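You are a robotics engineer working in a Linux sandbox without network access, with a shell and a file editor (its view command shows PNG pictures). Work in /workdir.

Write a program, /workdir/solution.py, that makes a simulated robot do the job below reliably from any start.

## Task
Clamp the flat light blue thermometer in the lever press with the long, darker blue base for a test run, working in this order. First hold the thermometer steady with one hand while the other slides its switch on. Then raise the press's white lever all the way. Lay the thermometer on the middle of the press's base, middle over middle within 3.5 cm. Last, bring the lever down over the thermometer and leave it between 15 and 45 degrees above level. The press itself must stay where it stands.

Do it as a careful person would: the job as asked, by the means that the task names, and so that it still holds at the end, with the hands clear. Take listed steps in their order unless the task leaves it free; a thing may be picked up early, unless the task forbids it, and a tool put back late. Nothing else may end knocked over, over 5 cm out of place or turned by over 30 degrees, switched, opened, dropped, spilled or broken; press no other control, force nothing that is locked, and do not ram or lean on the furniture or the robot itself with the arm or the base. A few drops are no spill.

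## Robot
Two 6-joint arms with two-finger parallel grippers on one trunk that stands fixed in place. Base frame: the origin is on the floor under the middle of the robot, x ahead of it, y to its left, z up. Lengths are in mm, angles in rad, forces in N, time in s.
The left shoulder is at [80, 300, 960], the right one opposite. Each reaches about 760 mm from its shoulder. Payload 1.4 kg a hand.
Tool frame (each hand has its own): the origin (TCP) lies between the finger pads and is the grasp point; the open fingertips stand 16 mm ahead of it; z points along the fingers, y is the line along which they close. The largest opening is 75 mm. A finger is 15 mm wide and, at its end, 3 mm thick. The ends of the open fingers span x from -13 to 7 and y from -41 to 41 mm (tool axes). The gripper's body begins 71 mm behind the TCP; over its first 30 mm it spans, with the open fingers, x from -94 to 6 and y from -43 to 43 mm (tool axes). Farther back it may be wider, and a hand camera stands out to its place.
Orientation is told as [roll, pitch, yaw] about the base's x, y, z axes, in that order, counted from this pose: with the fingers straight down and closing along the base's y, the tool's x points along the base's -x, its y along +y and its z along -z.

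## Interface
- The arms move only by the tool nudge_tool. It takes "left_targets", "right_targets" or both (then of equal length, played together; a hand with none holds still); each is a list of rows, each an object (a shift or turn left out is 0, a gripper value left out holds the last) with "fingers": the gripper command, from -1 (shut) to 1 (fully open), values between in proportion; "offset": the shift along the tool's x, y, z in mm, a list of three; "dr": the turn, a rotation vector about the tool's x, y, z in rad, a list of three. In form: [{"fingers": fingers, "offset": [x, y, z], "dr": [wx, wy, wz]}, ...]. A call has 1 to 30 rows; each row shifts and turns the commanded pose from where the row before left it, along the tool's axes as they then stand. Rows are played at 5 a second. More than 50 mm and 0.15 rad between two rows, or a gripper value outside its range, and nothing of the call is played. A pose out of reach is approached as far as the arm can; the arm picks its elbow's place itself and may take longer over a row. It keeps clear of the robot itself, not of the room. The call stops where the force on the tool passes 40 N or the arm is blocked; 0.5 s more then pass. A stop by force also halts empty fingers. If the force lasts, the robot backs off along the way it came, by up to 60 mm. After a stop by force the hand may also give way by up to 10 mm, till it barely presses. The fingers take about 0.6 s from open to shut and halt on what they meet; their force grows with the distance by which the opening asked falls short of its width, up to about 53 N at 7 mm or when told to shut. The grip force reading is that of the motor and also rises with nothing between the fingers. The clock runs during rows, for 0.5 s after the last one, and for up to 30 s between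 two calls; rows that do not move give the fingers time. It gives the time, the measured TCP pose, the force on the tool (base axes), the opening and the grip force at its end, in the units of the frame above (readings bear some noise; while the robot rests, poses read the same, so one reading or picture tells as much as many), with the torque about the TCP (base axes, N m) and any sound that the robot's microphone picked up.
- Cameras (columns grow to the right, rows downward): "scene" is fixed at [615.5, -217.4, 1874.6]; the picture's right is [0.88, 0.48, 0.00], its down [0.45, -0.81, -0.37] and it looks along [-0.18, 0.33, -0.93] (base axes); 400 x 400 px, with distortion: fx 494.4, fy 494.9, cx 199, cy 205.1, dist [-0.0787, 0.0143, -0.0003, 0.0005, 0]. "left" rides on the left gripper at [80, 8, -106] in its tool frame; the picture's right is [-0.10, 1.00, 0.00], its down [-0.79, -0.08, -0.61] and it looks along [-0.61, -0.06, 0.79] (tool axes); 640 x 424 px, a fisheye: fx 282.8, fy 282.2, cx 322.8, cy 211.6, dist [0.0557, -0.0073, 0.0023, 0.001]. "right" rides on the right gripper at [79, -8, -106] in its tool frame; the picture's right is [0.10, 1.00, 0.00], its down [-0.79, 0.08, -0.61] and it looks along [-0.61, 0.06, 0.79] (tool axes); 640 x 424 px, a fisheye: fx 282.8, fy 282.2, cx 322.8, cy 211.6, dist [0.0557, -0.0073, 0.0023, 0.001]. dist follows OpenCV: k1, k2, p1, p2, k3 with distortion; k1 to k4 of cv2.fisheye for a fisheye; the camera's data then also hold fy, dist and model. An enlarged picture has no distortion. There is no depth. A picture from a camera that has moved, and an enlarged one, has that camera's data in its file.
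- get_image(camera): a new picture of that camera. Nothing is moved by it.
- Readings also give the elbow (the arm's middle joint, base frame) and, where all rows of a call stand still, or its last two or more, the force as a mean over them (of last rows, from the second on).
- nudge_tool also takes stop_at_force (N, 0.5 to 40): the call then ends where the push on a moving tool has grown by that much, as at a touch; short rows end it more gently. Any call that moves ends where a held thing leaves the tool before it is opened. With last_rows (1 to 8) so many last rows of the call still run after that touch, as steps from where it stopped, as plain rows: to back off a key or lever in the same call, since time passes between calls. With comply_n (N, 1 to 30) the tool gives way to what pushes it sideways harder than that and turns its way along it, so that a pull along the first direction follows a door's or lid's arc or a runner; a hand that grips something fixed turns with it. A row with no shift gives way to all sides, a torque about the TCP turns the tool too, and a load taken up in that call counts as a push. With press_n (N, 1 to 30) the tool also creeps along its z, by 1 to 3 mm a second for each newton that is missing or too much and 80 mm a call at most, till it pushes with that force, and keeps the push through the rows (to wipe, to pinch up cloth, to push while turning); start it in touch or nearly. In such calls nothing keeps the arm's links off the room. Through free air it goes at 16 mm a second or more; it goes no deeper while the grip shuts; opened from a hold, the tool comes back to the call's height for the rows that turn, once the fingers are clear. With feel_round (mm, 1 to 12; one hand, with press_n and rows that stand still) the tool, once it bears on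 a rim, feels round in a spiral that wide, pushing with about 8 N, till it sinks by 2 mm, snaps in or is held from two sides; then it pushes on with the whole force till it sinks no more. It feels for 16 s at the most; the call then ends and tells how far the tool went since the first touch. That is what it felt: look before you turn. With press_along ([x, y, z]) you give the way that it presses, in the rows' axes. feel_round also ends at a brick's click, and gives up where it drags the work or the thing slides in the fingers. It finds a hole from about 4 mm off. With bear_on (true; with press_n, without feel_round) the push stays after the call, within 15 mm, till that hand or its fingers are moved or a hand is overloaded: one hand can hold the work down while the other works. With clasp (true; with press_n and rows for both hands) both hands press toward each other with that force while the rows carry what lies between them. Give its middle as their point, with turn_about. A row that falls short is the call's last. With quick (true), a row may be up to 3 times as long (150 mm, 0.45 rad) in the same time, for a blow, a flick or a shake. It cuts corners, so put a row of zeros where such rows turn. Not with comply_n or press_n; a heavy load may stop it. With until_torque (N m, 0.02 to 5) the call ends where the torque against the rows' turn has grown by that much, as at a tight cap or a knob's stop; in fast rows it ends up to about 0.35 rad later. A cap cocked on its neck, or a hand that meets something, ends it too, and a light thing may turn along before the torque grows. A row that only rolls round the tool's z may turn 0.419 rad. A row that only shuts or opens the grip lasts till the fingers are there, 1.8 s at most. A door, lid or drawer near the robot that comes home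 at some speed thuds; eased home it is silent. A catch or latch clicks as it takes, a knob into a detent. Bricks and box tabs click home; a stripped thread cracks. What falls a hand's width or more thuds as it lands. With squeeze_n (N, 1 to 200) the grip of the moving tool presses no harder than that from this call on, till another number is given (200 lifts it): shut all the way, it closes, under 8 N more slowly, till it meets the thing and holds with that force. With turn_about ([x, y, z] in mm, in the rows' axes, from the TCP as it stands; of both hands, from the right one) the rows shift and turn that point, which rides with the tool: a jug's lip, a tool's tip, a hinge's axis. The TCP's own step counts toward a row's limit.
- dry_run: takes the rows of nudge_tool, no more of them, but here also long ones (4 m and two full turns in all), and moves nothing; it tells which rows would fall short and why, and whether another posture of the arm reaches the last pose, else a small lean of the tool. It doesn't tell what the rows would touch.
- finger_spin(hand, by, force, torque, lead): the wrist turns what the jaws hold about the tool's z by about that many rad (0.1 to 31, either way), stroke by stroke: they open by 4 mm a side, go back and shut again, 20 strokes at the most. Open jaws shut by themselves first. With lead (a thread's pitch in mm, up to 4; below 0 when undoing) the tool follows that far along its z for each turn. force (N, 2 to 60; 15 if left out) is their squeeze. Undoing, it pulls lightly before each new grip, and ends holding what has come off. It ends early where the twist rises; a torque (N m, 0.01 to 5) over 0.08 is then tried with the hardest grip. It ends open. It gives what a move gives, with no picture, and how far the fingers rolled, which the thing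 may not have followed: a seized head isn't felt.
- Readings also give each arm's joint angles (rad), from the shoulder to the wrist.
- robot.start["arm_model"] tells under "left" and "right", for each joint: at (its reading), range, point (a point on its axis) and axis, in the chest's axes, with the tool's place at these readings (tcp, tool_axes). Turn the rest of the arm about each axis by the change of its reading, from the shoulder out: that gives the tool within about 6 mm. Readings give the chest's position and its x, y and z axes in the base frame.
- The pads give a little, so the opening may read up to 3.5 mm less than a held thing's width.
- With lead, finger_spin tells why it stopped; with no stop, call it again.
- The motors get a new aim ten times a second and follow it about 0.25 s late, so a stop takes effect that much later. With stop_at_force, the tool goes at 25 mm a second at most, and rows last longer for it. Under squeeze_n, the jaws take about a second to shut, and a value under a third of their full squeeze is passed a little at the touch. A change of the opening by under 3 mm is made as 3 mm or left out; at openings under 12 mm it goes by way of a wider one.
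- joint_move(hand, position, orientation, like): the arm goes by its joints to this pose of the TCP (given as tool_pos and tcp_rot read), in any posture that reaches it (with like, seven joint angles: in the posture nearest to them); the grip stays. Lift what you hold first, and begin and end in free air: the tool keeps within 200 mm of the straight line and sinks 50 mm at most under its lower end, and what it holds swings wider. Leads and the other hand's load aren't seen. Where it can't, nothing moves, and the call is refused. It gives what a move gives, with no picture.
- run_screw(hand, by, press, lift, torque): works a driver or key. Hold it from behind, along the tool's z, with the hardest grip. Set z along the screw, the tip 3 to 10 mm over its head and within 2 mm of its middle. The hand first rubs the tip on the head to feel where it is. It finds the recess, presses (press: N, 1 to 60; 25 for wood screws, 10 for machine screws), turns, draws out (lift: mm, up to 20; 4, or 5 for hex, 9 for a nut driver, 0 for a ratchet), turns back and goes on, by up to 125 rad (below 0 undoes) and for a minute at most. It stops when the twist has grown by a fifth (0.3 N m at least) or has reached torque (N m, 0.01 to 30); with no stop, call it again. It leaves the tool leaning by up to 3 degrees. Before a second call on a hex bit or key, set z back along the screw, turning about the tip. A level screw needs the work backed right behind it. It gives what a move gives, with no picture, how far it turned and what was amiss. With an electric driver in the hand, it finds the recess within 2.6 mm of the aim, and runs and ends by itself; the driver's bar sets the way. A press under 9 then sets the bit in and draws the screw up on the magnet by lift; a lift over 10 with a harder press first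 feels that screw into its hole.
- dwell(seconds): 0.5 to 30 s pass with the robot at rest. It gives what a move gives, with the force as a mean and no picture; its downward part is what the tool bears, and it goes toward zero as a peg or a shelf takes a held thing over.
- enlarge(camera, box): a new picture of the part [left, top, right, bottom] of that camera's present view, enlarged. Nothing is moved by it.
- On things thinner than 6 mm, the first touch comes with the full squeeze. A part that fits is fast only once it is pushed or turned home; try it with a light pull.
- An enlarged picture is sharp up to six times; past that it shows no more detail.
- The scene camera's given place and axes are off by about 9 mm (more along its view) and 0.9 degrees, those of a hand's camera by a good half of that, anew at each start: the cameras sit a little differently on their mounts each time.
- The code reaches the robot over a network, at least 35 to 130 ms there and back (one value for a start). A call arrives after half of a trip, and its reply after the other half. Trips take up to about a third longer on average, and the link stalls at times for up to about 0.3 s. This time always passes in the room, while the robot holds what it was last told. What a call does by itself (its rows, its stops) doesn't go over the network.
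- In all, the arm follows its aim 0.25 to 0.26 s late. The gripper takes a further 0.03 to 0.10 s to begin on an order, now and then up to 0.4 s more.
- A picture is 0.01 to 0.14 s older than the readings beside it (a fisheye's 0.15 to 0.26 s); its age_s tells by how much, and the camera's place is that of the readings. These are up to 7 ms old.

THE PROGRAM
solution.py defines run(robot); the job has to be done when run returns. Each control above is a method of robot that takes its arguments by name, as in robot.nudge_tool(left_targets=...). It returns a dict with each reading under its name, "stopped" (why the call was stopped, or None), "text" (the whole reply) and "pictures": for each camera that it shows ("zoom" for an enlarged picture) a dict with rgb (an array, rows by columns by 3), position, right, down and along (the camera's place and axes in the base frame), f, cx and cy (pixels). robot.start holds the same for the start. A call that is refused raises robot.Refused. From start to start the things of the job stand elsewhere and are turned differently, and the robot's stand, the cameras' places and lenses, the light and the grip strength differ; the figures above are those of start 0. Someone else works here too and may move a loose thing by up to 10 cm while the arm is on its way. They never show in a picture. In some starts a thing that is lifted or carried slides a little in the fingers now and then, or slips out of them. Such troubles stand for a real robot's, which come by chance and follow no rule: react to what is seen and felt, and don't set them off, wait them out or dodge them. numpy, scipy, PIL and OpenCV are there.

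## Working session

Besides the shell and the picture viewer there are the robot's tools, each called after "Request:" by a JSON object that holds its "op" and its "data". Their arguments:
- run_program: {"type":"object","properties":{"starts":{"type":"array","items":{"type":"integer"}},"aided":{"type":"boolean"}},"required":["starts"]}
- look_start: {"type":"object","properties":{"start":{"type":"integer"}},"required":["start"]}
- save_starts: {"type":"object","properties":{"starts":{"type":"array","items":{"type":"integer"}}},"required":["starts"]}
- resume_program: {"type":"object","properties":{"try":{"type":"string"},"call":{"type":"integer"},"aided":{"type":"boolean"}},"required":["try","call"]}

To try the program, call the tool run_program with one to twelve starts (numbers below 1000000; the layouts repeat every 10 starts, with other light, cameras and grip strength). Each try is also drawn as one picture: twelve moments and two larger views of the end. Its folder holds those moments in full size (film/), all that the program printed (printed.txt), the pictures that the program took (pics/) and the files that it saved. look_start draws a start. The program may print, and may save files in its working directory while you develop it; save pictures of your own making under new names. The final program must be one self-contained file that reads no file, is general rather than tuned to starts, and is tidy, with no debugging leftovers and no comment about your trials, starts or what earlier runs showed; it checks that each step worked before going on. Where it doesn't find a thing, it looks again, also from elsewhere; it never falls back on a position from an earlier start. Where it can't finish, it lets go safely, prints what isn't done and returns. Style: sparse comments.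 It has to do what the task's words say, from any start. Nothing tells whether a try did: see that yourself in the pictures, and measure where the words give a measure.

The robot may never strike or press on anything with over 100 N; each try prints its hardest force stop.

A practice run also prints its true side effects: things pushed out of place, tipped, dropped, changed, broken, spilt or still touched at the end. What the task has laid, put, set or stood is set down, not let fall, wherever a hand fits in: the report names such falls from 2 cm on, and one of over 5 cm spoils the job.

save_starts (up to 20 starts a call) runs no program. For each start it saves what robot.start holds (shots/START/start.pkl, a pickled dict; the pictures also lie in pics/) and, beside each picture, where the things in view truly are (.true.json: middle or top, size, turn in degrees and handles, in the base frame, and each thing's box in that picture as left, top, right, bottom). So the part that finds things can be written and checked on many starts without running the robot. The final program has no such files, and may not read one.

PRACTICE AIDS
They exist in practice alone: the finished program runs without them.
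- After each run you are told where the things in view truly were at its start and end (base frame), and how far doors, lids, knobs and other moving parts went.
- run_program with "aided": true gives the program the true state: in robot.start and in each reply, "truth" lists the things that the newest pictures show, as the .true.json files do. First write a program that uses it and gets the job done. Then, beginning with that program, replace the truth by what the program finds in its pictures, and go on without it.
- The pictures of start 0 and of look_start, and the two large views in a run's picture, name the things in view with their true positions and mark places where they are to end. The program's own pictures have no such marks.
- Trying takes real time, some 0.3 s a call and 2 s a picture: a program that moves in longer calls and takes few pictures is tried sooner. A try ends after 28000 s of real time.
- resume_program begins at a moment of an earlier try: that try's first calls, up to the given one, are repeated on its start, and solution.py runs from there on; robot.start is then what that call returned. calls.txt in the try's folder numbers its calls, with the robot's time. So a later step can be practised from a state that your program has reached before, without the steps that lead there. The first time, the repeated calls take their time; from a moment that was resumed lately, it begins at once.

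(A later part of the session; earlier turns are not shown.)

```bash
cd /workdir && sed -n 420,840p solution.py
```

```text
        tilt = rotvec(turn(z=-heading(T)) @ T)[:2]
        value = [*place(T)[:2], heading(T), *((place(T)[2] - self.top, *tilt) if loose else (0, 0, 0))]
        self.doubt(THING['thermometer'], [40, 40, 0.3, *((8, 0.12, 0.12) if loose else (0.2, 0.003, 0.003))], value)

    def relative(self, view, kind, x):
        if kind == 'fingers':
            return inv(self.camera(view, x)) @ self.arms[view.side].tool(view.q + x[..., JOINTS[view.side]])
        return inv(self.camera(view, x)) @ self.thing(kind, x)

    def edges(self, kind, x, eye):
        """A thing's outline, allowing for the other thing before or behind it."""
        joint = {'press': x[LEVER], 'thermometer': self.switch}
        edges, colours, moving = outline(kind, joint.pop(kind), eye)
        other, = joint
        points = carry(inv(self.thing(other, x)) @ self.thing(kind, x), np.vstack([eye, edges[:, 0] + edges[:, 1]]))
        entry = np.array([ray_entry(box, points[0], points[1:]) for box in parts(other, joint[other])])
        if kind == 'thermometer':
            colours = np.where((colours == 'blue') & np.isfinite(entry[0]), 'white', colours)
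        shown = (entry[1:5].min(0) if kind == 'thermometer' else entry[0]) > 1
        return edges[shown], colours[shown], moving[shown]

    def fit(self, view, kind, guess, reach_mm, gap=75):
        """Share of the outline that fits, number of fitting points, and the updated state."""
        index = MOUNT[view.side]
        if kind != 'fingers':
            index = np.r_[index, JOINTS.get(view.side, []), TOP, THING[kind]].astype(int)
        prior = self.P[np.ix_(index, index)]
        prior_inv, probe = inv(prior), np.minimum(np.sqrt(np.diag(prior)), 0.1) / 100
        x, lead = self.x.copy(), guess
        pixel = view.focal[0] / max(norm(place(self.relative(view, kind, guess))), 140)
        noise = max(0.7, 0.45 * pixel)
        for reach in np.maximum(np.array([1, 0.6, 0.4, 0.25, 0.15]) * reach_mm * pixel, 3):
            M = self.relative(view, kind, lead)
            if kind == 'fingers':
                edges = finger_outline(gap)
                colours, moving = np.full(len(edges), 'dark'), np.zeros(len(edges), bool)
            else:
                edges, colours, moving = self.edges(kind, lead, place(inv(M)))
            if len(edges) < 25:
                return 0, 0, None
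            shaded = (colours == 'dark' if kind == 'thermometer' else moving) & view.fisheye
            found, n, ok, shown = view.find_edges(M, edges, colours, shaded, reach)
            if ok.sum() < 25:
                return 0, 0, None
            on_lever = carry(inv(lever_frame(lead[LEVER])), edges[ok, 0])

            def misfit(x):
                points = np.where(moving[ok, None], carry(lever_frame(x[..., LEVER]), on_lever), edges[ok, 0])
                return dot(view.pixels(carry(self.relative(view, kind, x), points)) - found[ok], n[ok])

            soft = max(noise, reach / 5)
            x, r = lead.copy(), misfit(lead)
            for _ in range(4):
                nearby = np.tile(x, (len(index), 1))
                nearby[np.arange(len(index)), index] += probe
                slope = (misfit(nearby) - r) / probe[:, None]
                weighted = slope / (soft ** 2 + r ** 2) / 2
                info = weighted @ slope.T + prior_inv
                x[index] -= np.linalg.solve(info, weighted @ r + prior_inv @ (x - self.x)[index])
                r = misfit(x)
            lead = x
        change = (x - self.x)[index]
        if change @ prior_inv @ change > 30:
            return 0, 0, None
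        ok[ok] = np.abs(r) < 1.6 * noise
        # Glare may wash out the thermometer's marks; a lever edge of any contrast is easily matched.
        weight = np.where(shaded, 1.15 if kind == 'press' else np.where(ok, 1, 0.4), 1)
        gain = self.P[:, index] @ prior_inv
        state = self.x + gain @ change, self.P - gain @ (prior - inv(info)) @ gain.T
        return ok.sum() / weight[shown].sum(), ok.sum(), state

    def search(self, view, kind, start, radius, turns):
        """States with the thing where its colours match best around its place in the state start."""
        T, camera, step = self.thing(kind, start), self.camera(view, start), 3
        n, pad = int(radius / step), 42
        xs = np.arange(-n - pad, n + pad + 1) * step
        layers, peaks = {}, []

        def window(colour, p):
            z = round(p[2] / 6) * 6
            if z not in layers:
                layers[z] = view.pixels(carry(inv(camera), place(T) + vec(xs[:, None], xs, z)))
            if (colour, z) not in layers:
                layers[colour, z] = np.where(view.shows(layers[z]), view.at(view.maps[colour], layers[z]), np.nan)
            i, j = np.rint(p[:2] / step).astype(int) + pad
            return layers[colour, z][i:i + 2 * n + 1, j:j + 2 * n + 1]

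        for a in turns:
            R = turn(z=a) @ pose(T[:3, :3])
            eye = (place(camera) - place(T)) @ R[:3, :3]
            edges, colours, _ = outline(kind, self.joint(kind), eye, 10)
            edges, colours = edges[colours != 'dark'], list(colours[colours != 'dark'])
            pairs = edges[:, :1] + np.array([[-4], [4]]) * edges[:, 1:2]
            if kind == 'thermometer':
                pairs, colours = np.concatenate([pairs, MARKS]), colours + ['blue'] * len(MARKS)
            score = 0
            for k, ((p, q), colour) in enumerate(zip(carry(R, pairs), colours)):
                contrast = np.clip(window(colour, p) - window(colour, q), -0.3, 0.3)
                if kind == 'thermometer' and k < len(edges):  # bluer than the counter, less so than the press
                    contrast = np.maximum(contrast, -0.6 * contrast)
                score = score + np.where(np.isnan(contrast), 0, contrast - 0.1)
            i, j = np.unravel_index(score.argmax(), score.shape)
            peaks.append((score[i, j], (i - n) * step, (j - n) * step, a))
        guesses = []
        for _, *move in sorted(peaks, reverse=True):
            x = start.copy()
            x[THING[kind][:3]] += move
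            if len(guesses) < 3 and all(norm((x - g)[THING[kind][:3]] * [1, 1, 80]) > 15 for g in guesses):
                guesses.append(x)
        return guesses

    def adopt(self, view, kind, guesses, needed, reach=8, gap=75):
        """Take over the best fit from these guesses and tell its share, or 0 if it is too poor."""
        share, good, state = max((self.fit(view, kind, g, reach, gap) for g in guesses), key=lambda f: f[0] * f[1])
        if share < needed or good < min(40, 66 * needed):
            return 0
        self.x, self.P = state[0], (state[1] + state[1].T) / 2
        return share

    def loosen(self, kind, guess=None):
        """Allow for a thing having been moved since it was last seen, maybe to a guessed place."""
        if guess is not None:
            self.x[THING[kind]] = guess
        T = self.thing(kind)
        if kind == 'press':
            self.doubt(THING[kind][:3], [40, 40, 0.3])
        else:
            near = distance(parts('press', self.joint('press')), self.thing('press'), carry(T, FOOTPRINT)).min() < 14
            self.put(T, near or T[2, 3] > self.top + 4)

    def see(self, view, kind, radius, swing, needed):
        """Update from a picture; the thing may be radius mm and swing rad off."""
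        if view.side != 'scene':
            way = norm(view.q - self.postures.get(view.side, view.q))
            self.P[JOINTS[view.side], JOINTS[view.side]] += (0.6 + 2 * way) * ARM_DRIFT ** 2
            self.postures[view.side] = view.q
        self.P[THING[kind][:3], THING[kind][:3]] += np.square([0.4, 0.4, 0.003])
        unmoved = self.x.copy(), self.P.copy()
        if radius > 20:
            self.loosen(kind)
        turns = np.linspace(-swing, swing, int(swing / rad(2)) | 1)
        guesses = [self.x] + self.search(view, kind, self.x, radius, turns)
        if kind == 'press' and view.fisheye:
            starts = np.tile(self.x, (14, 1))
            starts[:2, JOINTS[view.side][1]] += rad([-1, 1])
            starts[2:, THING[kind][:2]] += [(r * np.cos(a), r * np.sin(a)) for r in (8, 15) for a in r + np.arange(6) * np.pi / 3]
            guesses += [*starts] + [self.search(view, kind, start, radius, turns)[0] for start in starts[:2]]
        if kind == 'thermometer' and swing > np.pi / 2:
            guesses += [g + np.pi * (np.arange(len(g)) == THING[kind][2]) for g in guesses[1:]]
        share = self.adopt(view, kind, guesses, needed)
        if radius > 20:
            # A thing that has stayed in its place tells the errors of this camera and its arm.
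            moved, (self.x, self.P) = (self.x, self.P), unmoved
            if share and not self.adopt(view, kind, moved[:1], 0.9 * share):
                self.x, self.P = moved
        return share > 0

    def see_lever(self, view):
        """The lever is near where it was left, unless the picture clearly says otherwise."""
        before = self.x, self.P.copy()
        guesses = np.tile(self.x, (20, 1))
        guesses[:, LEVER] = np.r_[self.x[LEVER] + rad([-5, -2.5, 0, 2.5, 5]), np.linspace(0, LEVER_UP, 15)]
        self.doubt(LEVER, rad(4))
        share = self.adopt(view, 'press', guesses[:5], 0.57)
        near, (self.x, self.P) = (self.x, self.P), before
        self.doubt(LEVER, 1)
        if share < 0.9 and self.adopt(view, 'press', guesses[5:], max(0.8 if view.fisheye else 0.66, share + 0.08)):
            return True
        self.x, self.P = near
        return share > 0

    def see_fingers(self, view, gap):
        guesses = [self.x.copy() for _ in range(7)]
        for g, move in zip(guesses[1:], np.vstack([np.eye(3), -np.eye(3)])):
            g[MOUNT[view.side][3:]] += 7 * move
        return self.adopt(view, 'fingers', guesses, 0.55, 10, gap)

    def sample(self, view, colour, points):
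        uv = view.pixels(carry(inv(self.camera(view)), points))
        return np.where(view.shows(uv), view.at(view.maps[colour], uv), np.nan)

    def display_contrast(self, view):
        patch = vec(*grid(np.arange(0, 10.5), np.arange(-12, 12.5)), 22.3)
        dark = self.sample(view, 'dark', carry(self.thing('thermometer'), patch))
        return 2 * np.subtract(*np.percentile(dark, [92, 30]))

    def bare_counter(self, view):
        """Which cells of the map look like the counter around the two things."""
        points = vec(*MAP, self.top)
        look = np.dstack([self.sample(view, colour, points) for colour in ('blue', 'green', 'dark')])
        look = cv2.medianBlur(np.nan_to_num(look, nan=9), 5)
        press, body = (distance(parts(kind, 0), self.thing(kind), points) for kind in THING)
        usual = np.median(look[np.abs(np.minimum(press, body) - 35) < 15], 0)
        return (np.abs(look - usual) < [0.08, 0.06, 0.17]).all(-1) | (body < 22)


# ---------------------------------------------------------------- moving

def rows_between(T):
    step = inv(T[:-1]) @ T[1:]
    return place(step), rotvec(step)


def resample(way, n):
    along = np.r_[0, np.cumsum(norm(np.diff(way, axis=0)) + 1e-9)]
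    return vec(*(np.interp(np.linspace(0, along[-1], n + 1), along, column) for column in way.T))


class Body:
    """The robot and what it knows of its surroundings. Angles and poses are the true ones as far as known."""

    def __init__(self, robot):
        self.robot, self.state = robot, dict(robot.start)
        self.arms = {side: Arm(robot.start, side) for side in SIDES}
        self.world = World(self.arms, min(robot.start[side + '_tool_pos'][2] for side in SIDES))
        self.aim = {side: self.reading(side) for side in SIDES}
        self.rest, self.adrift, self.first_view = {}, set(SIDES), View(robot.start['pictures']['scene'])
        self.front, self.back, self.bare = 0, np.inf, None
        self.rng, self.setbacks = np.random.default_rng(0), 0

    def whim(self, shape):
        """Noise for the planners' costs, so that what has failed is not planned the same way again."""
        return min(self.setbacks, 3) * self.rng.random(shape)

    def reading(self, side):
        R = Rotation.from_euler('xyz', self.state[side + '_tcp_rot']).as_matrix() @ DOWN
        return self.arms[side].solve(pose(R, self.state[side + '_tool_pos']))[0]

    def offset(self, side):
        return self.world.x[JOINTS[side]]

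    def q(self, side):
        read = self.reading(side)
        lag, drag = self.aim[side] - read, self.arms[side].drag(read)
        return read + self.offset(side) - FLEX * (lag - np.clip(lag, -drag, drag))

    def tool(self, side):
        return self.arms[side].tool(self.q(side))

    def gap(self, side):
        return self.state[side + '_finger_gap']

    def balls(self, side):
        return arm_balls(self.arms[side], self.q(side), self.gap(side))

    def send(self, ways, pace=1.0, gaps=None, rest=0, **options):
        """Lead arms through lists of joint angles; False if the call fell short or was stopped."""
        ways = {side: np.vstack([self.aim[side], self.arms[side].limited(way - self.offset(side))]) for side, way in ways.items()}
        for n in range(1, 400):
            steps = {side: rows_between(self.arms[side].tool(resample(way, n))) for side, way in ways.items()}
            if all(norm(p).max() < 40 * pace and norm(w).max() < 0.14 * pace for p, w in steps.values()):
                break
        rows = {}
        for side, (p, w) in steps.items():
            rows[side] = [{'offset': a.tolist(), 'dr': b.tolist()} for a, b in zip(p, w)] + [{} for _ in range(rest)]
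            if side in (gaps or {}):
                rows[side][0]['fingers'] = float(np.clip(gaps[side] / 37.5 - 1, -1, 1))
        for i in range(0, n + rest, 30):
            reply = self.robot.nudge_tool(**{side + '_targets': r[i:i + 30] for side, r in rows.items()}, **options)
            self.state.update(reply)
            short = re.search(r'row (\d+):.*short by', reply['text'])
            played = i + (int(short[1]) - 0.5 if short else 30)
            self.aim.update({side: resample(way, 2 * n)[int(2 * min(played, n))] for side, way in ways.items()})
            if reply['stopped']:
                self.aim = {side: self.reading(side) for side in SIDES}
            if short or reply['stopped']:
                self.adrift.update(SIDES if reply['stopped'] else ways)
                return False
        return True

    def restate(self, side):
        """After a halt the aim is known only roughly: set it anew to where the hand is."""
        if side in self.adrift:
            aim, (position, orientation) = self.reading(side), (self.state[side + key] for key in ('_tool_pos', '_tcp_rot'))
            with suppress(self.robot.Refused):
                self.state.update(self.robot.joint_move(hand=side, position=list(position), orientation=list(orientation)))
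                self.aim[side] = aim
                self.adrift.discard(side)

    def led(self, side):
        return self.aim[side] + self.offset(side)

    def fingers(self, side, gap, force=200):
        self.send({side: [self.led(side)]}, gaps={side: gap}, rest=5 if force < 200 else 3, squeeze_n=force)

    def follow(self, side, way, pace):
        last = way[-1] - (way[-2] if len(way) > 1 else self.q(side))
        return self.send({side: [*way[:-1], way[-1] + self.arms[side].drag(way[-1]) * np.clip(last / rad(1), -1, 1)]}, pace)

    def convey(self, side, way, weight):
        """Keep close to a way with a load: each joint is led by its friction and by the weight."""
        arm, lag, led = self.arms[side], 0, []
        for before, q in zip([self.q(side), *way], way):
            lag = np.clip(lag + (q - before) / rad(0.5), -1, 1)
            led.append(q + lag * arm.drag(q) + arm.wind_up(q, weight * EZ, place(arm.tool(q))))
        return self.send({side: led}, 0.5)

    def settle(self, side, T, within=1.5):
        """Work off what the joints' friction leaves short of T."""
        goal = self.arms[side].solve(T)[0]
        drag = self.arms[side].drag(goal)
        for _ in range(5):
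            if norm(place(self.tool(side)) - place(T)) < within:
                return True
            miss, lag = goal - self.q(side), self.led(side) - self.q(side)
            lead = np.sign(miss) * np.clip(lag * np.sign(miss), 0.6 * drag, 3 * drag)
            self.send({side: [np.where(np.abs(miss) > rad(0.1), goal + lead, self.led(side))]})
        return norm(place(self.tool(side)) - place(T)) < 3.5 * within

    def line(self, side, T, pace=0.4):
        arm, start = self.arms[side], self.tool(side)
        t = np.linspace(0, 1, 7)[1:, None]
        R = start[:3, :3] @ rot(t * rotvec(inv(start) @ T))
        points = place(start) + t * (place(T) - place(start))
        way = arm.solve(pose(R, points))[0]
        way = way[np.logical_and.accumulate((norm(place(arm.tool(way)) - points) < 3) & (arm.room(way) > 0))]
        return len(way) > 0 and self.follow(side, way, pace) and len(way) == len(points)

    def scene(self, lever=None, thermometer=None):
        """Boxes and poses of the two things, as they are or as they will be."""
        w = self.world
        return {'press': (parts('press', w.joint('press') if lever is None else lever), w.thing('press')),
                'thermometer': (parts('thermometer', w.switch), w.thing('thermometer') if thermometer is None else thermometer)}

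    def room(self, side, q, gap, scene=None, touch=(), other=None):
        """Least distance of the arm to anything, less an allowance that grows away from the fingertips."""
        centres, radii = arm_balls(self.arms[side], q, gap)
        height = centres[..., 2] - self.world.top
        clutter = np.maximum(height - 70, np.minimum(self.back - centres[..., 0], 430 - np.abs(centres[..., 1])))
        clutter[..., PADS] = np.inf
        if 'counter' in touch:
            height[..., PADS] = np.inf
        d = np.minimum(height, clutter)
        for kind, (boxes, T) in (self.scene() if scene is None else scene).items():
            near = distance(boxes, T, centres)
            if kind in touch:
                near[..., PADS] = np.inf
            d = np.minimum(d, near)
        least = (d - radii - ALLOWANCE).min(-1)
        return least if other is None else np.minimum(least, apart((centres, radii), other))

    def route(self, side, goal, gap):
        """A short way through free air, straight or by up to three via points."""
        arm, start, other = self.arms[side], self.q(side), self.balls(OTHER[side])

        def room(q):
            return np.where(arm.room(q) > 0.02, self.room(side, q, gap, other=other), -50)

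        ends = np.minimum(room(np.array([start, goal])) - 1.5, 22)

        def around(q, n=40):
            T = arm.tool(q) @ shift(z=-self.rng.uniform(0, 90, n))
            via, ok = arm.solve(pose(p=self.rng.normal([-20, 0, 50], [35, 35, 45], (n, 3))) @ T)
            swung = self.rng.normal(q - [0, 0.2, 0, 0, 0, 0], 0.14, (n, 6))
            via = np.where(ok[:, None], via, swung)
            return via[(room(via) > 15) & (via[:, 2] > 0.3)]

        def ways():
            yield np.array([start, goal])
            for _ in range(5):
                first, second, middle = around(start), around(goal), around((start + goal) / 2)
                vias = [[via] for via in (*first, *second, *middle)] + [[a, b] for a, b in zip(first, second)]
                vias += [[a, m, b] for a, c, b in zip(first, middle, second) for m in (c, self.rest[side])]
                yield from sorted((np.array([start, *v, goal]) for v in vias), key=lambda w: norm(np.diff(w, axis=0)).sum())

        best = (-np.inf,)
        for way in ways():
            q = resample(way, 30)
            gone = norm(place(arm.tool(q))[:, None] - place(arm.tool(q[[0, -1]])))
            free = room(q)
            spare = (free - np.minimum((ends + 0.3 * gone).min(1), 22)).min()
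            if spare > 0:
                return way[1:]
            if free.min() > min(ends.min(), 0) - 5:
                best = max(best, (spare, way), key=lambda b: b[0])
        if len(best) == 1:
            raise Failed(f'no free way for the {side} hand')
        return best[1][1:]

    def travel(self, side, T, gap=75):
        goal = self.arms[side].solve(T)[0]
        if abs(gap - self.gap(side)) > 4:
            self.fingers(side, gap)
        for _ in range(2):
            if self.follow(side, self.route(side, goal, gap), 0.8):
                break
        if norm(place(self.tool(side) - self.arms[side].tool(goal))) > 25:
            raise Failed(f'the {side} hand was held up on its way')

    def overhead(self):
        return self.world.camera(self.first_view)

    def view(self, side, near=None, size=0):
        """A new picture with the robot's own parts masked; the scene camera's is enlarged around near."""
        if side != 'scene':
            view = View(self.robot.get_image(camera=side)['pictures'][side], side, self.arms[side], self.reading(side))
            view.q = self.q(side) - self.offset(side)
        elif near is None:
            view = View(self.robot.get_image(camera='scene')['pictures']['scene'])
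        else:
            whole, local = self.first_view, carry(inv(self.overhead()), near[None])[0]
            half = max(34, size * whole.focal[0] / local[2])
            middle = np.clip(whole.pixels(local), half, np.array(whole.clear.shape[::-1]) - half)
            box = [int(v) for v in (*(middle - half), *(middle + half))]
            view = View(self.robot.enlarge(camera='scene', box=box)['pictures']['zoom'])
        for arm in SIDES:
            centres, radii = self.balls(arm)
            count = HAND if arm == side else len(radii)
            view.hide(carry(inv(self.world.camera(view)), centres[:count]), radii[:count])
        return view


def coarse(arm, q, gap):
    centres, radii = arm_balls(arm, q, gap)
    return centres[..., COARSE, :], radii[COARSE] + 6


def apart(a, b):
    """Least distance between two arms' balls, less an allowance."""
    ca, cb = (np.float32(c - [500, 0, 1000]) for c in (a[0], b[0]))
    square = dot(ca, ca)[..., None] + dot(cb, cb)[..., None, :] - 2 * ca @ np.swapaxes(cb, -1, -2)
```

```bash
cd /workdir && sed -n 840,1165p solution.py
```

```text
    square = dot(ca, ca)[..., None] + dot(cb, cb)[..., None, :] - 2 * ca @ np.swapaxes(cb, -1, -2)
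    return (np.sqrt(np.abs(square)) - np.float32(1.1 * (a[1][:, None] + b[1]) + 4)).min((-1, -2))


# ---------------------------------------------------------------- planning the lever

GRIP_RADIUS, LEVER_GAP, PRESS_WEIGHT, COUNTER_FRICTION, MOST_FORCE = 171, 46, 7, 0.22, 32
EFFORTS = np.arange(4, 31, 2.0)
# slant: how far the force on the lever may be turned from its arc toward the vertical; spots: where the base is held
Style = namedtuple('Style', 'sign slant spots')
STYLES = [Style(1, 0, [-76, -66, -54, -40]), Style(1, rad(25), [-70, -56, -40, -24]), Style(1, rad(40), [-70, -56]),
          Style(-1, rad(33), [-74, -58]), Style(-1, rad(22), [-58, -50]), Style(-1, rad(10), [31, 38])]
Stroke = namedtuple('Stroke', 'holder hold weight friction grip style end')


def strain(arm, q, lead):
    """Above 1, leading the joints by this much is more than the arm allows."""
    T, pts, axes = arm.chain(q)
    swing = (lead[..., None] * axes).sum(-2)
    way = (lead[..., None] * np.cross(axes, place(T)[..., None, :] - pts)).sum(-2)
    within = (arm.room(q + lead) > 0.03) & ((q + lead)[..., 2] > 0.25)
    return np.where(within, np.maximum(norm(way) / 185, norm(swing) / rad(36)), 9)


def lever_load(angle, style):
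    """Grip point, and the force there for each newton along the arc."""
    L = lever_frame(angle)
    slant = np.clip(np.minimum(angle, 1.6 * (LEVER_UP - angle)) if style.sign > 0 else angle, 0, style.slant)
    return place(L @ shift(-GRIP_RADIUS)), style.sign * (L[..., :3, 2] - np.tan(slant)[..., None] * L[..., :3, 0])


def answer(force, weight, friction):
    """The holding hand's force: down, and against the lever's level force as far as its friction allows."""
    return vec(-np.clip(0.8 * force[..., 0], -friction * weight, friction * weight), 0, -weight)


def stands(point, force, spot, brace):
    """Whether the press neither tips nor slides under the two hands' forces."""
    total = force + brace - PRESS_WEIGHT * EZ
    moment = np.cross(point, force) + np.cross(spot, brace)
    load = -total[..., 2]
    push = np.hypot(total[..., 0], moment[..., 2] / 100)
    return (np.abs(moment[..., 0]) < 30 * load) & (np.abs(moment[..., 1]) < 88 * load) & (push < COUNTER_FRICTION * load)


def fingertip(T):
    """The lowest point of the shut fingers, in the tool frame."""
    slope = -T[..., 2, 0]
    return vec(-3 + 8 * np.clip(slope / 0.15, -1, 1), 3 * np.clip(-T[..., 2, 1] / 0.15, -1, 1), 16)


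def holds(body, side, angles, style):
    """Ways to hold the base down: pose, joint angles (at rest, bearing, bracing), weight, friction, efforts allowed, cost."""
    arm, press = body.arms[side], body.world.thing('press')
    x, y, towards, lean, spin = grid(style.spots, np.arange(-21, 22, 7), rad(np.arange(0, 360, 15)),
                                     rad([10, 18, 25, 32, 38, 48, 54, 60]), rad([-115, -90, -60, -30, 0, 30, 60, 90, 115]))
    spot, R = vec(x, y, BASE_TOP), leaning(towards, lean, spin)
    T = pose(p=spot) @ R @ pose(p=-fingertip(R))
    q, ok = arm.solve(press @ T)
    keep = ok & (q[:, 2] > 0.5) & arm.solve(press @ T @ shift(z=-40))[1]
    T, q, spot, towards, lean, spin = (v[keep] for v in (T, q, spot, towards, lean, spin))
    friction = np.where(lean < rad(40), 0.55, 0.1)  # leaning further, the fingers touch with their smooth sides
    down, across = (arm.wind_up(q, f, carry(press, spot)) for f in (-EZ, -style.sign * press[:3, 0]))
    weight = np.zeros(len(q))
    for newtons in range(8, 33):
        worst = np.maximum(strain(arm, q, newtons * down), strain(arm, q, newtons * (down + friction[:, None] * across)))
        weight[(worst < 0.98) & (newtons * np.hypot(1, friction) < MOST_FORCE + 1)] = newtons
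    effort, free = np.zeros((len(q), len(angles))), np.zeros(len(q), bool)
    hovering = arm.solve(shift(z=2) @ press @ T)[0]
    for k in np.argsort(angles):
        point, force = lever_load(angles[k], style)
        force = EFFORTS[:, None] * force
        able = stands(point, force, spot[:, None], answer(force, weight[:, None], friction[:, None]))
        i = np.flatnonzero(~free & able.any(1))
        free[i] = body.room(side, hovering[i], 0, body.scene(angles[k])) > 0
        effort[:, k] = (able * EFFORTS).max(1) * free
    tight = np.zeros(len(q))
    tight[free] = 0.3 * np.maximum(10 - body.room(side, hovering[free], 0, {'thermometer': body.scene()['thermometer']}), 0)
    rank = effort.sum(1) / np.maximum((effort > 0).sum(1), 1) + 0.1 * weight - 0.5 * np.abs(q[:, 4]) - tight + body.whim(len(q))
    order = np.argsort(-rank)
    order = order[effort[order].max(1) > 0]
    kinds = vec(spot[:, 0], np.round(towards / rad(30)), np.round(spin / rad(60)), friction, np.minimum((effort == 0).sum(1), 2))
    best = order[np.sort(np.unique(kinds[order], axis=0, return_index=True)[1])][:350]
    T, q, weight, friction, effort, tight, down, across = (v[best] for v in (T, q, weight, friction, effort, tight, down, across))
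    leads = weight[:, None, None] * np.stack([down, down + friction[:, None] * across], 1)
    return T, q[:, None] + (1 + FLEX) * np.pad(leads, ((0, 0), (1, 0), (0, 0))), weight, friction, effort, tight


def lever_grips(body, side, angles, style, needed):
    """Grips on the lever; at each angle their joint angles (at rest, pulling), effort allowed and awkwardness."""
    arm, press = body.arms[side], body.world.thing('press')
    roll, pitch, flip = grid(rad(np.arange(-180, 180, 15)), rad(np.arange(-60, 91, 15)), [0, np.pi])
    G = shift(-GRIP_RADIUS) @ turn(x=roll) @ turn(y=-pitch) @ pose(DOWN) @ turn(z=flip) @ shift(5, 0, -1)
    T = press @ lever_frame(angles) @ G[:, None]
    q, ok = arm.solve(T)
    back, back_ok = arm.solve(T @ shift(z=-35))
    ok &= back_ok & (q[..., 2] > 0.5)
    for k, angle in enumerate(angles):
        i, scene = np.flatnonzero(ok[:, k]), body.scene(angle)
        ok[i, k] = np.minimum(body.room(side, q[i, k], LEVER_GAP, scene), body.room(side, back[i, k], LEVER_GAP, scene)) > 1
    G, T, q, roll, ok = (v[ok.any(1)] for v in (G, T, q, roll, ok))
    point, force = lever_load(angles, style)
    lead = arm.wind_up(q, force @ press[:3, :3].T, carry(press, point))
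    rate = (arm.solve(press @ lever_frame(angles + 0.01 * style.sign) @ G[:, None])[0] - q) / 0.01
    drag = arm.drag(q, 14 * lead) * np.sign(rate)
    loss = dot(drag * STIFFNESS, rate) * 1000 / GRIP_RADIUS
    effort = np.max([newtons * (strain(arm, q, newtons * lead + 2 * drag) < 1) for newtons in EFFORTS], 0)
    effort = np.minimum(effort, MOST_FORCE / norm(force))
    # A grip across the lever's corners rolls the press.
    twist = np.interp(np.abs(np.sin(roll)), [0, 0.26, 0.5, 0.87, 0.97, 1], [0, 0.2, 0.8, 3, 10, 1])
    awkward = 0.12 * loss + 6 * np.maximum(np.abs(q[..., 4]) - 1, 0) + (twist + 2 * body.whim(len(G)))[:, None]
    awkward += 2 * ~arm.solve(T @ shift(z=-65))[1]
    pulling = q + drag + (1 + FLEX) * np.minimum(effort, needed)[..., None] * lead
    return G, q, pulling, (effort - 0.15 * loss) * ok, awkward


def plan_stroke(body, start, end, needed):
    """The first of up to three strokes that take the lever from start to end with the most force in hand."""
    angles = np.linspace(start, end, max(2, int(np.ceil(abs(end - start) / rad(10.5))) + 1))
    options = {}
    for holder, style in [(side, style) for side in SIDES for style in STYLES if style.sign * (end - start) > 0]:
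        lifter = OTHER[holder]
        G, ql, pulling, lifted, awkward = lever_grips(body, lifter, angles, style, needed)
        g, k = np.nonzero(lifted > 0)
        if not len(g):
            continue
        lifting = arm_balls(body.arms[lifter], ql[g, k], LEVER_GAP)
        aims = [coarse(body.arms[lifter], q[g, k], 20) for q in (ql, pulling)]
        jumps = np.abs(np.diff(ql, axis=1)).max(-1) > rad(45)
        for H, qh, weight, friction, held, tight in zip(*holds(body, holder, angles, style)):
            space = np.full(lifted.shape, -1.0)
            # The robot also keeps the arms' aims apart, and these lie far beyond the hands.
            space[g, k] = np.min([apart(lifting, arm_balls(body.arms[holder], qh[0], 0))]
                                 + [apart(aim, coarse(body.arms[holder], q, 0)) for aim, q in zip(aims, qh[1:])], 0)
            power = np.minimum(lifted, 1.15 * held)
            value = np.minimum(power, needed) + np.minimum(power, 0.75 * needed) + 0.25 * np.minimum(held, needed + 5)
            value += 0.1 * lifted + 0.15 * np.minimum(space, 20) - awkward - tight
            value[(space < 0) | (power <= 0)] = -np.inf
            for i in range(len(angles)):
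                for j in range(i + 1, len(angles)):
                    least = np.where(jumps[:, i:j].any(1), -np.inf, value[:, i:j + 1].min(1))
                    if least.max() > options.get((i, j), (-np.inf,))[0]:
                        options[i, j] = least.max(), Stroke(holder, H, weight, friction, G[least.argmax()], style, angles[j])
    last = len(angles) - 1
    cuts = [(0, last)] + [(0, i, last) for i in range(1, last)]
    cuts += [(0, i, j, last) for i in range(1, last) for j in range(i + 1, last)]

    def worth(cut):
        values = [options.get(part, (-30,))[0] for part in zip(cut, cut[1:])]
        return min(values) + 0.2 * np.mean(values) - 2 * len(values) - 100 * (cut[:2] not in options)

    cut = max(cuts, key=worth)
    if cut[:2] not in options:
        raise Failed('the lever is out of reach for two hands')
    return options[cut[:2]][1]


# ---------------------------------------------------------------- planning the thermometer

BODY_GAP, PINCH_GAP, CARRY_HEIGHT, HOVER, LEG_COST, THERMOMETER_WEIGHT = 60, 56, 27, 30, 2.0, 0.9


def grasps(along=(-30, 0, 16, 33)):
    """Grips across the thermometer's width, in its own frame, and their costs."""
    x, roll, pitch, flip = grid(along, rad([-10, 0, 10]), rad(np.arange(-45, 46, 15)), [0, np.pi])
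    F = turn(x=roll) @ turn(y=pitch) @ pose(DOWN) @ turn(z=flip) @ shift(4, 0, -9)
    balls = hand_balls(BODY_GAP)[PADS]
    lowest = (carry(F, balls[:, :3])[..., 2] - balls[:, 3]).min(-1)
    G = shift(x, 0, np.where(roll, -0.5, 2) - lowest) @ F
    grazing = np.maximum(0.4 - unit(place(G @ shift(80, 0, -106)) - [0, 0, 22])[:, 2], 0)
    return G, 0.8 * pitch ** 2 + np.abs(x) / 70 + 5 * np.abs(roll) + 3 * grazing


def skew_grasps():
    """Grips at a slant to the thermometer's length, as far as the wide open fingers allow."""
    square, cost = grasps()
    i, skew, y = grid(np.arange(len(square)), rad([-30, -20, 20, 30]), [-6, -3, 0, 3, 6])
    G = pose(p=place(square[i]) + vec(0, y, 0)) @ turn(z=skew) @ pose(square[i, :3, :3])
    balls = hand_balls(75)
    free = (distance(parts('thermometer', 0), np.eye(4), carry(G, balls[:, :3])) - balls[:, 3]).min(1)
    return G[free > 3], (cost[i] - 0.3 * free)[free > 3]


def pinches():
    """Rolled grips with one finger low at the body's side and the other's tip behind the switch."""
    pitch, flip = grid(rad(np.arange(-50, 51, 5)), [0, np.pi])
    F = turn(x=rad(25)) @ turn(y=pitch) @ pose(DOWN) @ turn(z=flip)
    corners = carry(F, vec([6, -11], np.cos(flip)[:, None] * PINCH_GAP / 2, 16))
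    low, middle = corners[np.arange(len(F)), corners[..., 2].argmin(1)], corners.mean(1)
    x = middle[:, 0] + 0.6 * np.minimum(np.abs(pitch) / rad(30), 1) * (low[:, 0] - middle[:, 0])
    return shift(-35 - x, 19.5 - low[:, 1], 26.5 - low[:, 2]) @ F, 1.5 * pitch ** 2


def reach(body, side, X, grips, gap, margin=0):
    """Joint angles and cost of each grip with the thermometer at each of the poses X."""
    arm, T = body.arms[side], X[:, None] @ grips[0]
    (q, ok), (above, high_ok) = arm.solve(T), arm.solve(shift(z=HOVER + 6) @ T)
    ok &= high_ok & (q[..., 2] > 0.25)
    room = body.room(side, q[ok], gap, {'press': body.scene()['press']}, touch=['counter'])
    awkward = 4 * np.maximum(0.65 - above[ok, 2], 0) + 4 * np.maximum(0.35 - arm.room(q[ok]), 0) + 0.3 * q[ok, 4] ** 2
    cost = np.full(ok.shape, np.inf)
    cost[ok] = np.where(room > margin, awkward + np.maximum(1 - room / 20, 0), np.inf)
    return q, cost + grips[1] + 0.5 * body.whim(len(grips[1]))


def switch_options(body, X):
    """For each pose the cost of working the switch there, with the holding hand and the two grips."""
    hold, pinch = grasps([33]), pinches()
    hands = [(carry(G, hand_balls(gap)[:, :3]) + [500, 0, 1000], hand_balls(gap)[:, 3])
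             for G, gap in ((hold[0][:, None], 44), (pinch[0][None], PINCH_GAP))]
    space = apart(*hands)
    pair = np.where(space > 0, np.maximum(1 - space / 15, 0), np.inf)
    best = [(np.inf,)] * len(X)
    for holder in SIDES:
        qh, ch = reach(body, holder, X, hold, BODY_GAP)
        qp, cp = reach(body, OTHER[holder], X, pinch, PINCH_GAP)
        total = ch[:, :, None] + cp[:, None] + pair
        for i in np.flatnonzero(np.isfinite(total).any((1, 2))):
            h, p = np.unravel_index(total[i].argmin(), pair.shape)
            arms = arm_balls(body.arms[holder], qh[i, h], 44), arm_balls(body.arms[OTHER[holder]], qp[i, p], PINCH_GAP)
            if total[i, h, p] < best[i][0] and apart(*arms) > 0:
                best[i] = (total[i, h, p], holder, hold[0][h], pinch[0][p])
    return best


def work_spots(body):
    """Free places on the counter for the thermometer, and their costs."""
    x, y, a = grid(np.arange(body.front + 15, body.back, 22), np.arange(-330, 331, 33), rad(np.arange(0, 360, 20)))
    X = shift(x, y, body.world.top) @ turn(z=a)
    points = carry(X, FOOTPRINT)
    cells = [np.clip((points[..., k] - MAP[k].min()) // 5, 0, MAP[k].shape[k] - 1).astype(int) for k in (0, 1)]
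    free = 5 * cv2.distanceTransform(np.uint8(body.bare), cv2.DIST_L2, 5)[cells[0], cells[1]].min(1) - 11
    gap = distance(*body.scene(0)['press'], points).min(1) - 11
    ok = (points[..., 0].min(1) > body.front - 15) & (points[..., 0].max(1) < body.back) & (gap > 30)
    cost = 2.5 * np.maximum(1 - gap / 110, 0) + 10 * np.maximum(1 - free / 25, 0) + np.maximum(body.front + 50 - x, 0) / 100
    return X[ok], cost[ok]


def beds(body):
    """Places on the middle of the press's base: flat across it if may be, else resting on its ring."""
    a = rad(np.arange(0, 360, 10))
    across = np.abs(np.sin(a))
    flat = across > 0.85
    x, z = np.where(flat, 35 - 49 / np.maximum(across, 0.85), -10), np.where(flat, 0, 4)
    return body.world.thing('press') @ shift(x, 0, BASE_TOP + z) @ turn(z=a), np.where(flat, 6 * (1 - across), 7)


def carry_way(body, side, G, start, goal):
    """Joint angles that carry the thermometer low and level from start to goal, or None."""
    arm, press, rng = body.arms[side], body.scene()['press'], body.rng
    first, last = (np.r_[place(T)[:2], 80 * heading(T)] for T in (start, goal))
    ends = np.tile([first, last], (300, 1, 1))
    ends[:, 1, 2] = first[2] + 80 * wrap((last - first)[2] / 80)
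    ends[3::4, 1, 2] -= 160 * np.pi * np.sign(ends[0, 1, 2] - first[2])
    ways = np.array([[1, 0], [0.8, 0.2], [0.2, 0.8], [0, 1]]) @ ends
    ways[:, 1:3] += np.linspace(0, 1, 300)[:, None, None] * (rng.normal(0, 80, (300, 1, 3)) + rng.normal(0, 45, (300, 2, 3)))
    x, y, a = np.array([resample(way, 24) for way in ways]).transpose(2, 0, 1)
    X = shift(x, y, max(start[2, 3], goal[2, 3]) + CARRY_HEIGHT) @ turn(z=a / 80)
    q, ok = arm.solve(X @ G)
    ok = ok.all(1) & (np.abs(np.diff(q, axis=1)).max((1, 2)) < 0.6) & (x.min(1) > min(body.front, first[0]) - 10)
    X, q, points = X[ok], q[ok], carry(X[ok], FOOTPRINT)
    room = np.minimum(body.room(side, q, 44, {'press': press}) + 2, distance(*press, points).min(-1) - 13)
    room = np.minimum(room, np.maximum(body.back, points[:, :1, :, 0].max(-1)) + 5 - points[..., 0].max(-1))
    cost = norm(np.diff(ways[ok], axis=1)).sum(1) - 15 * np.minimum(room, 15).mean(1)
    free = np.flatnonzero(room.min(1) > 0)
    return q[free[cost[free].argmin()]] if len(free) else None


def plan_leg(body, goals, goal_cost, stay=np.inf):
    """Hand, grip and place of the first of up to three moves to the cheapest goal; None if none beats staying."""
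    spots, spot_cost = work_spots(body)
    start, grips = body.world.thing('thermometer'), grasps()
    X, end = np.concatenate([goals, spots]), np.r_[goal_cost, np.full(len(spots), np.inf)]
    options = {side: reach(body, side, np.concatenate([start[None], X]), grips, BODY_GAP) for side in SIDES}
    cost = np.hstack([options[side][1] for side in SIDES])
    q = np.hstack([options[side][0] for side in SIDES])
    cost[0, q[0, :, 2] < 0.25 + 0.2 * (body.setbacks % 3)] = np.inf  # after a failure, no grip at full stretch
    value = end
    for _ in range(2):
        onward = (cost[1:] + (cost[1:] + value[:, None]).min(0)).min(1) + LEG_COST
        value = np.minimum(end, onward + np.r_[np.full(len(goals), np.inf), 0.5 * spot_cost])
    total = cost[0] + cost[1:] + value[:, None] + LEG_COST + 0.15 * norm(q[1:] - q[0])
    total[norm(q[1:] - q[0]) < 0.15] += 3
    for _ in range(40):
        i, j = np.unravel_index(total.argmin(), total.shape)
        if total[i, j] >= stay:
            break
        side, G = SIDES[j // len(grips[0])], grips[0][j % len(grips[0])]
        if carry_way(body, side, G, start, X[i]) is not None:
            return side, G, X[i]
        total[i, j] = np.inf
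        total[i] += 0.3
        total[:, j] += 0.3
    return None


def plan_draw(body):
    """Hand, skew grip and shift that bring the thermometer to where it can be taken squarely."""
    start, grips, towards = body.world.thing('thermometer'), skew_grasps(), rad(np.arange(90, 271, 30))
    X = pose(p=np.array([0, 30, 60])[:, None, None] * vec(np.cos(towards), np.sin(towards), 0)) @ start
    gap = distance(*body.scene()['press'], carry(X, FOOTPRINT)).min(-1)
    free = (gap >= np.minimum(gap[0], 25)).all(0) & (X[-1, :, 0, 3] > body.front + 15)
    after = np.min([reach(body, side, X[-1], grasps(), BODY_GAP)[1].min(1) for side in SIDES], 0)
    total = np.array([np.max([reach(body, side, stage, grips, 75)[1] for stage in X], 0) for side in SIDES])
    total += np.where(free, np.minimum(after, 9) + np.cos(towards), np.inf)[:, None]
    hand, i, j = np.unravel_index(total.argmin(), total.shape)
    if np.isinf(total[hand, i, j]):
        raise Failed('the thermometer is out of reach')
    return SIDES[hand], grips[0][j], place(X[-1, i] - start)


def plan_switch(body, handicap):
    """A move that brings the thermometer to a better place, or else None, and the grips for switching it here."""
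    here, = switch_options(body, body.world.thing('thermometer')[None])
    spots, cost = work_spots(body)
    cost = cost + [option[0] for option in switch_options(body, spots)]
    best = np.argsort(cost)[:150]
    return plan_leg(body, spots[best], cost[best], here[0] + handicap), here[1:]


# ---------------------------------------------------------------- the job

class Job(Body):
    SIZE = {'press': 150, 'thermometer': 75}

    def __init__(self, robot):
```

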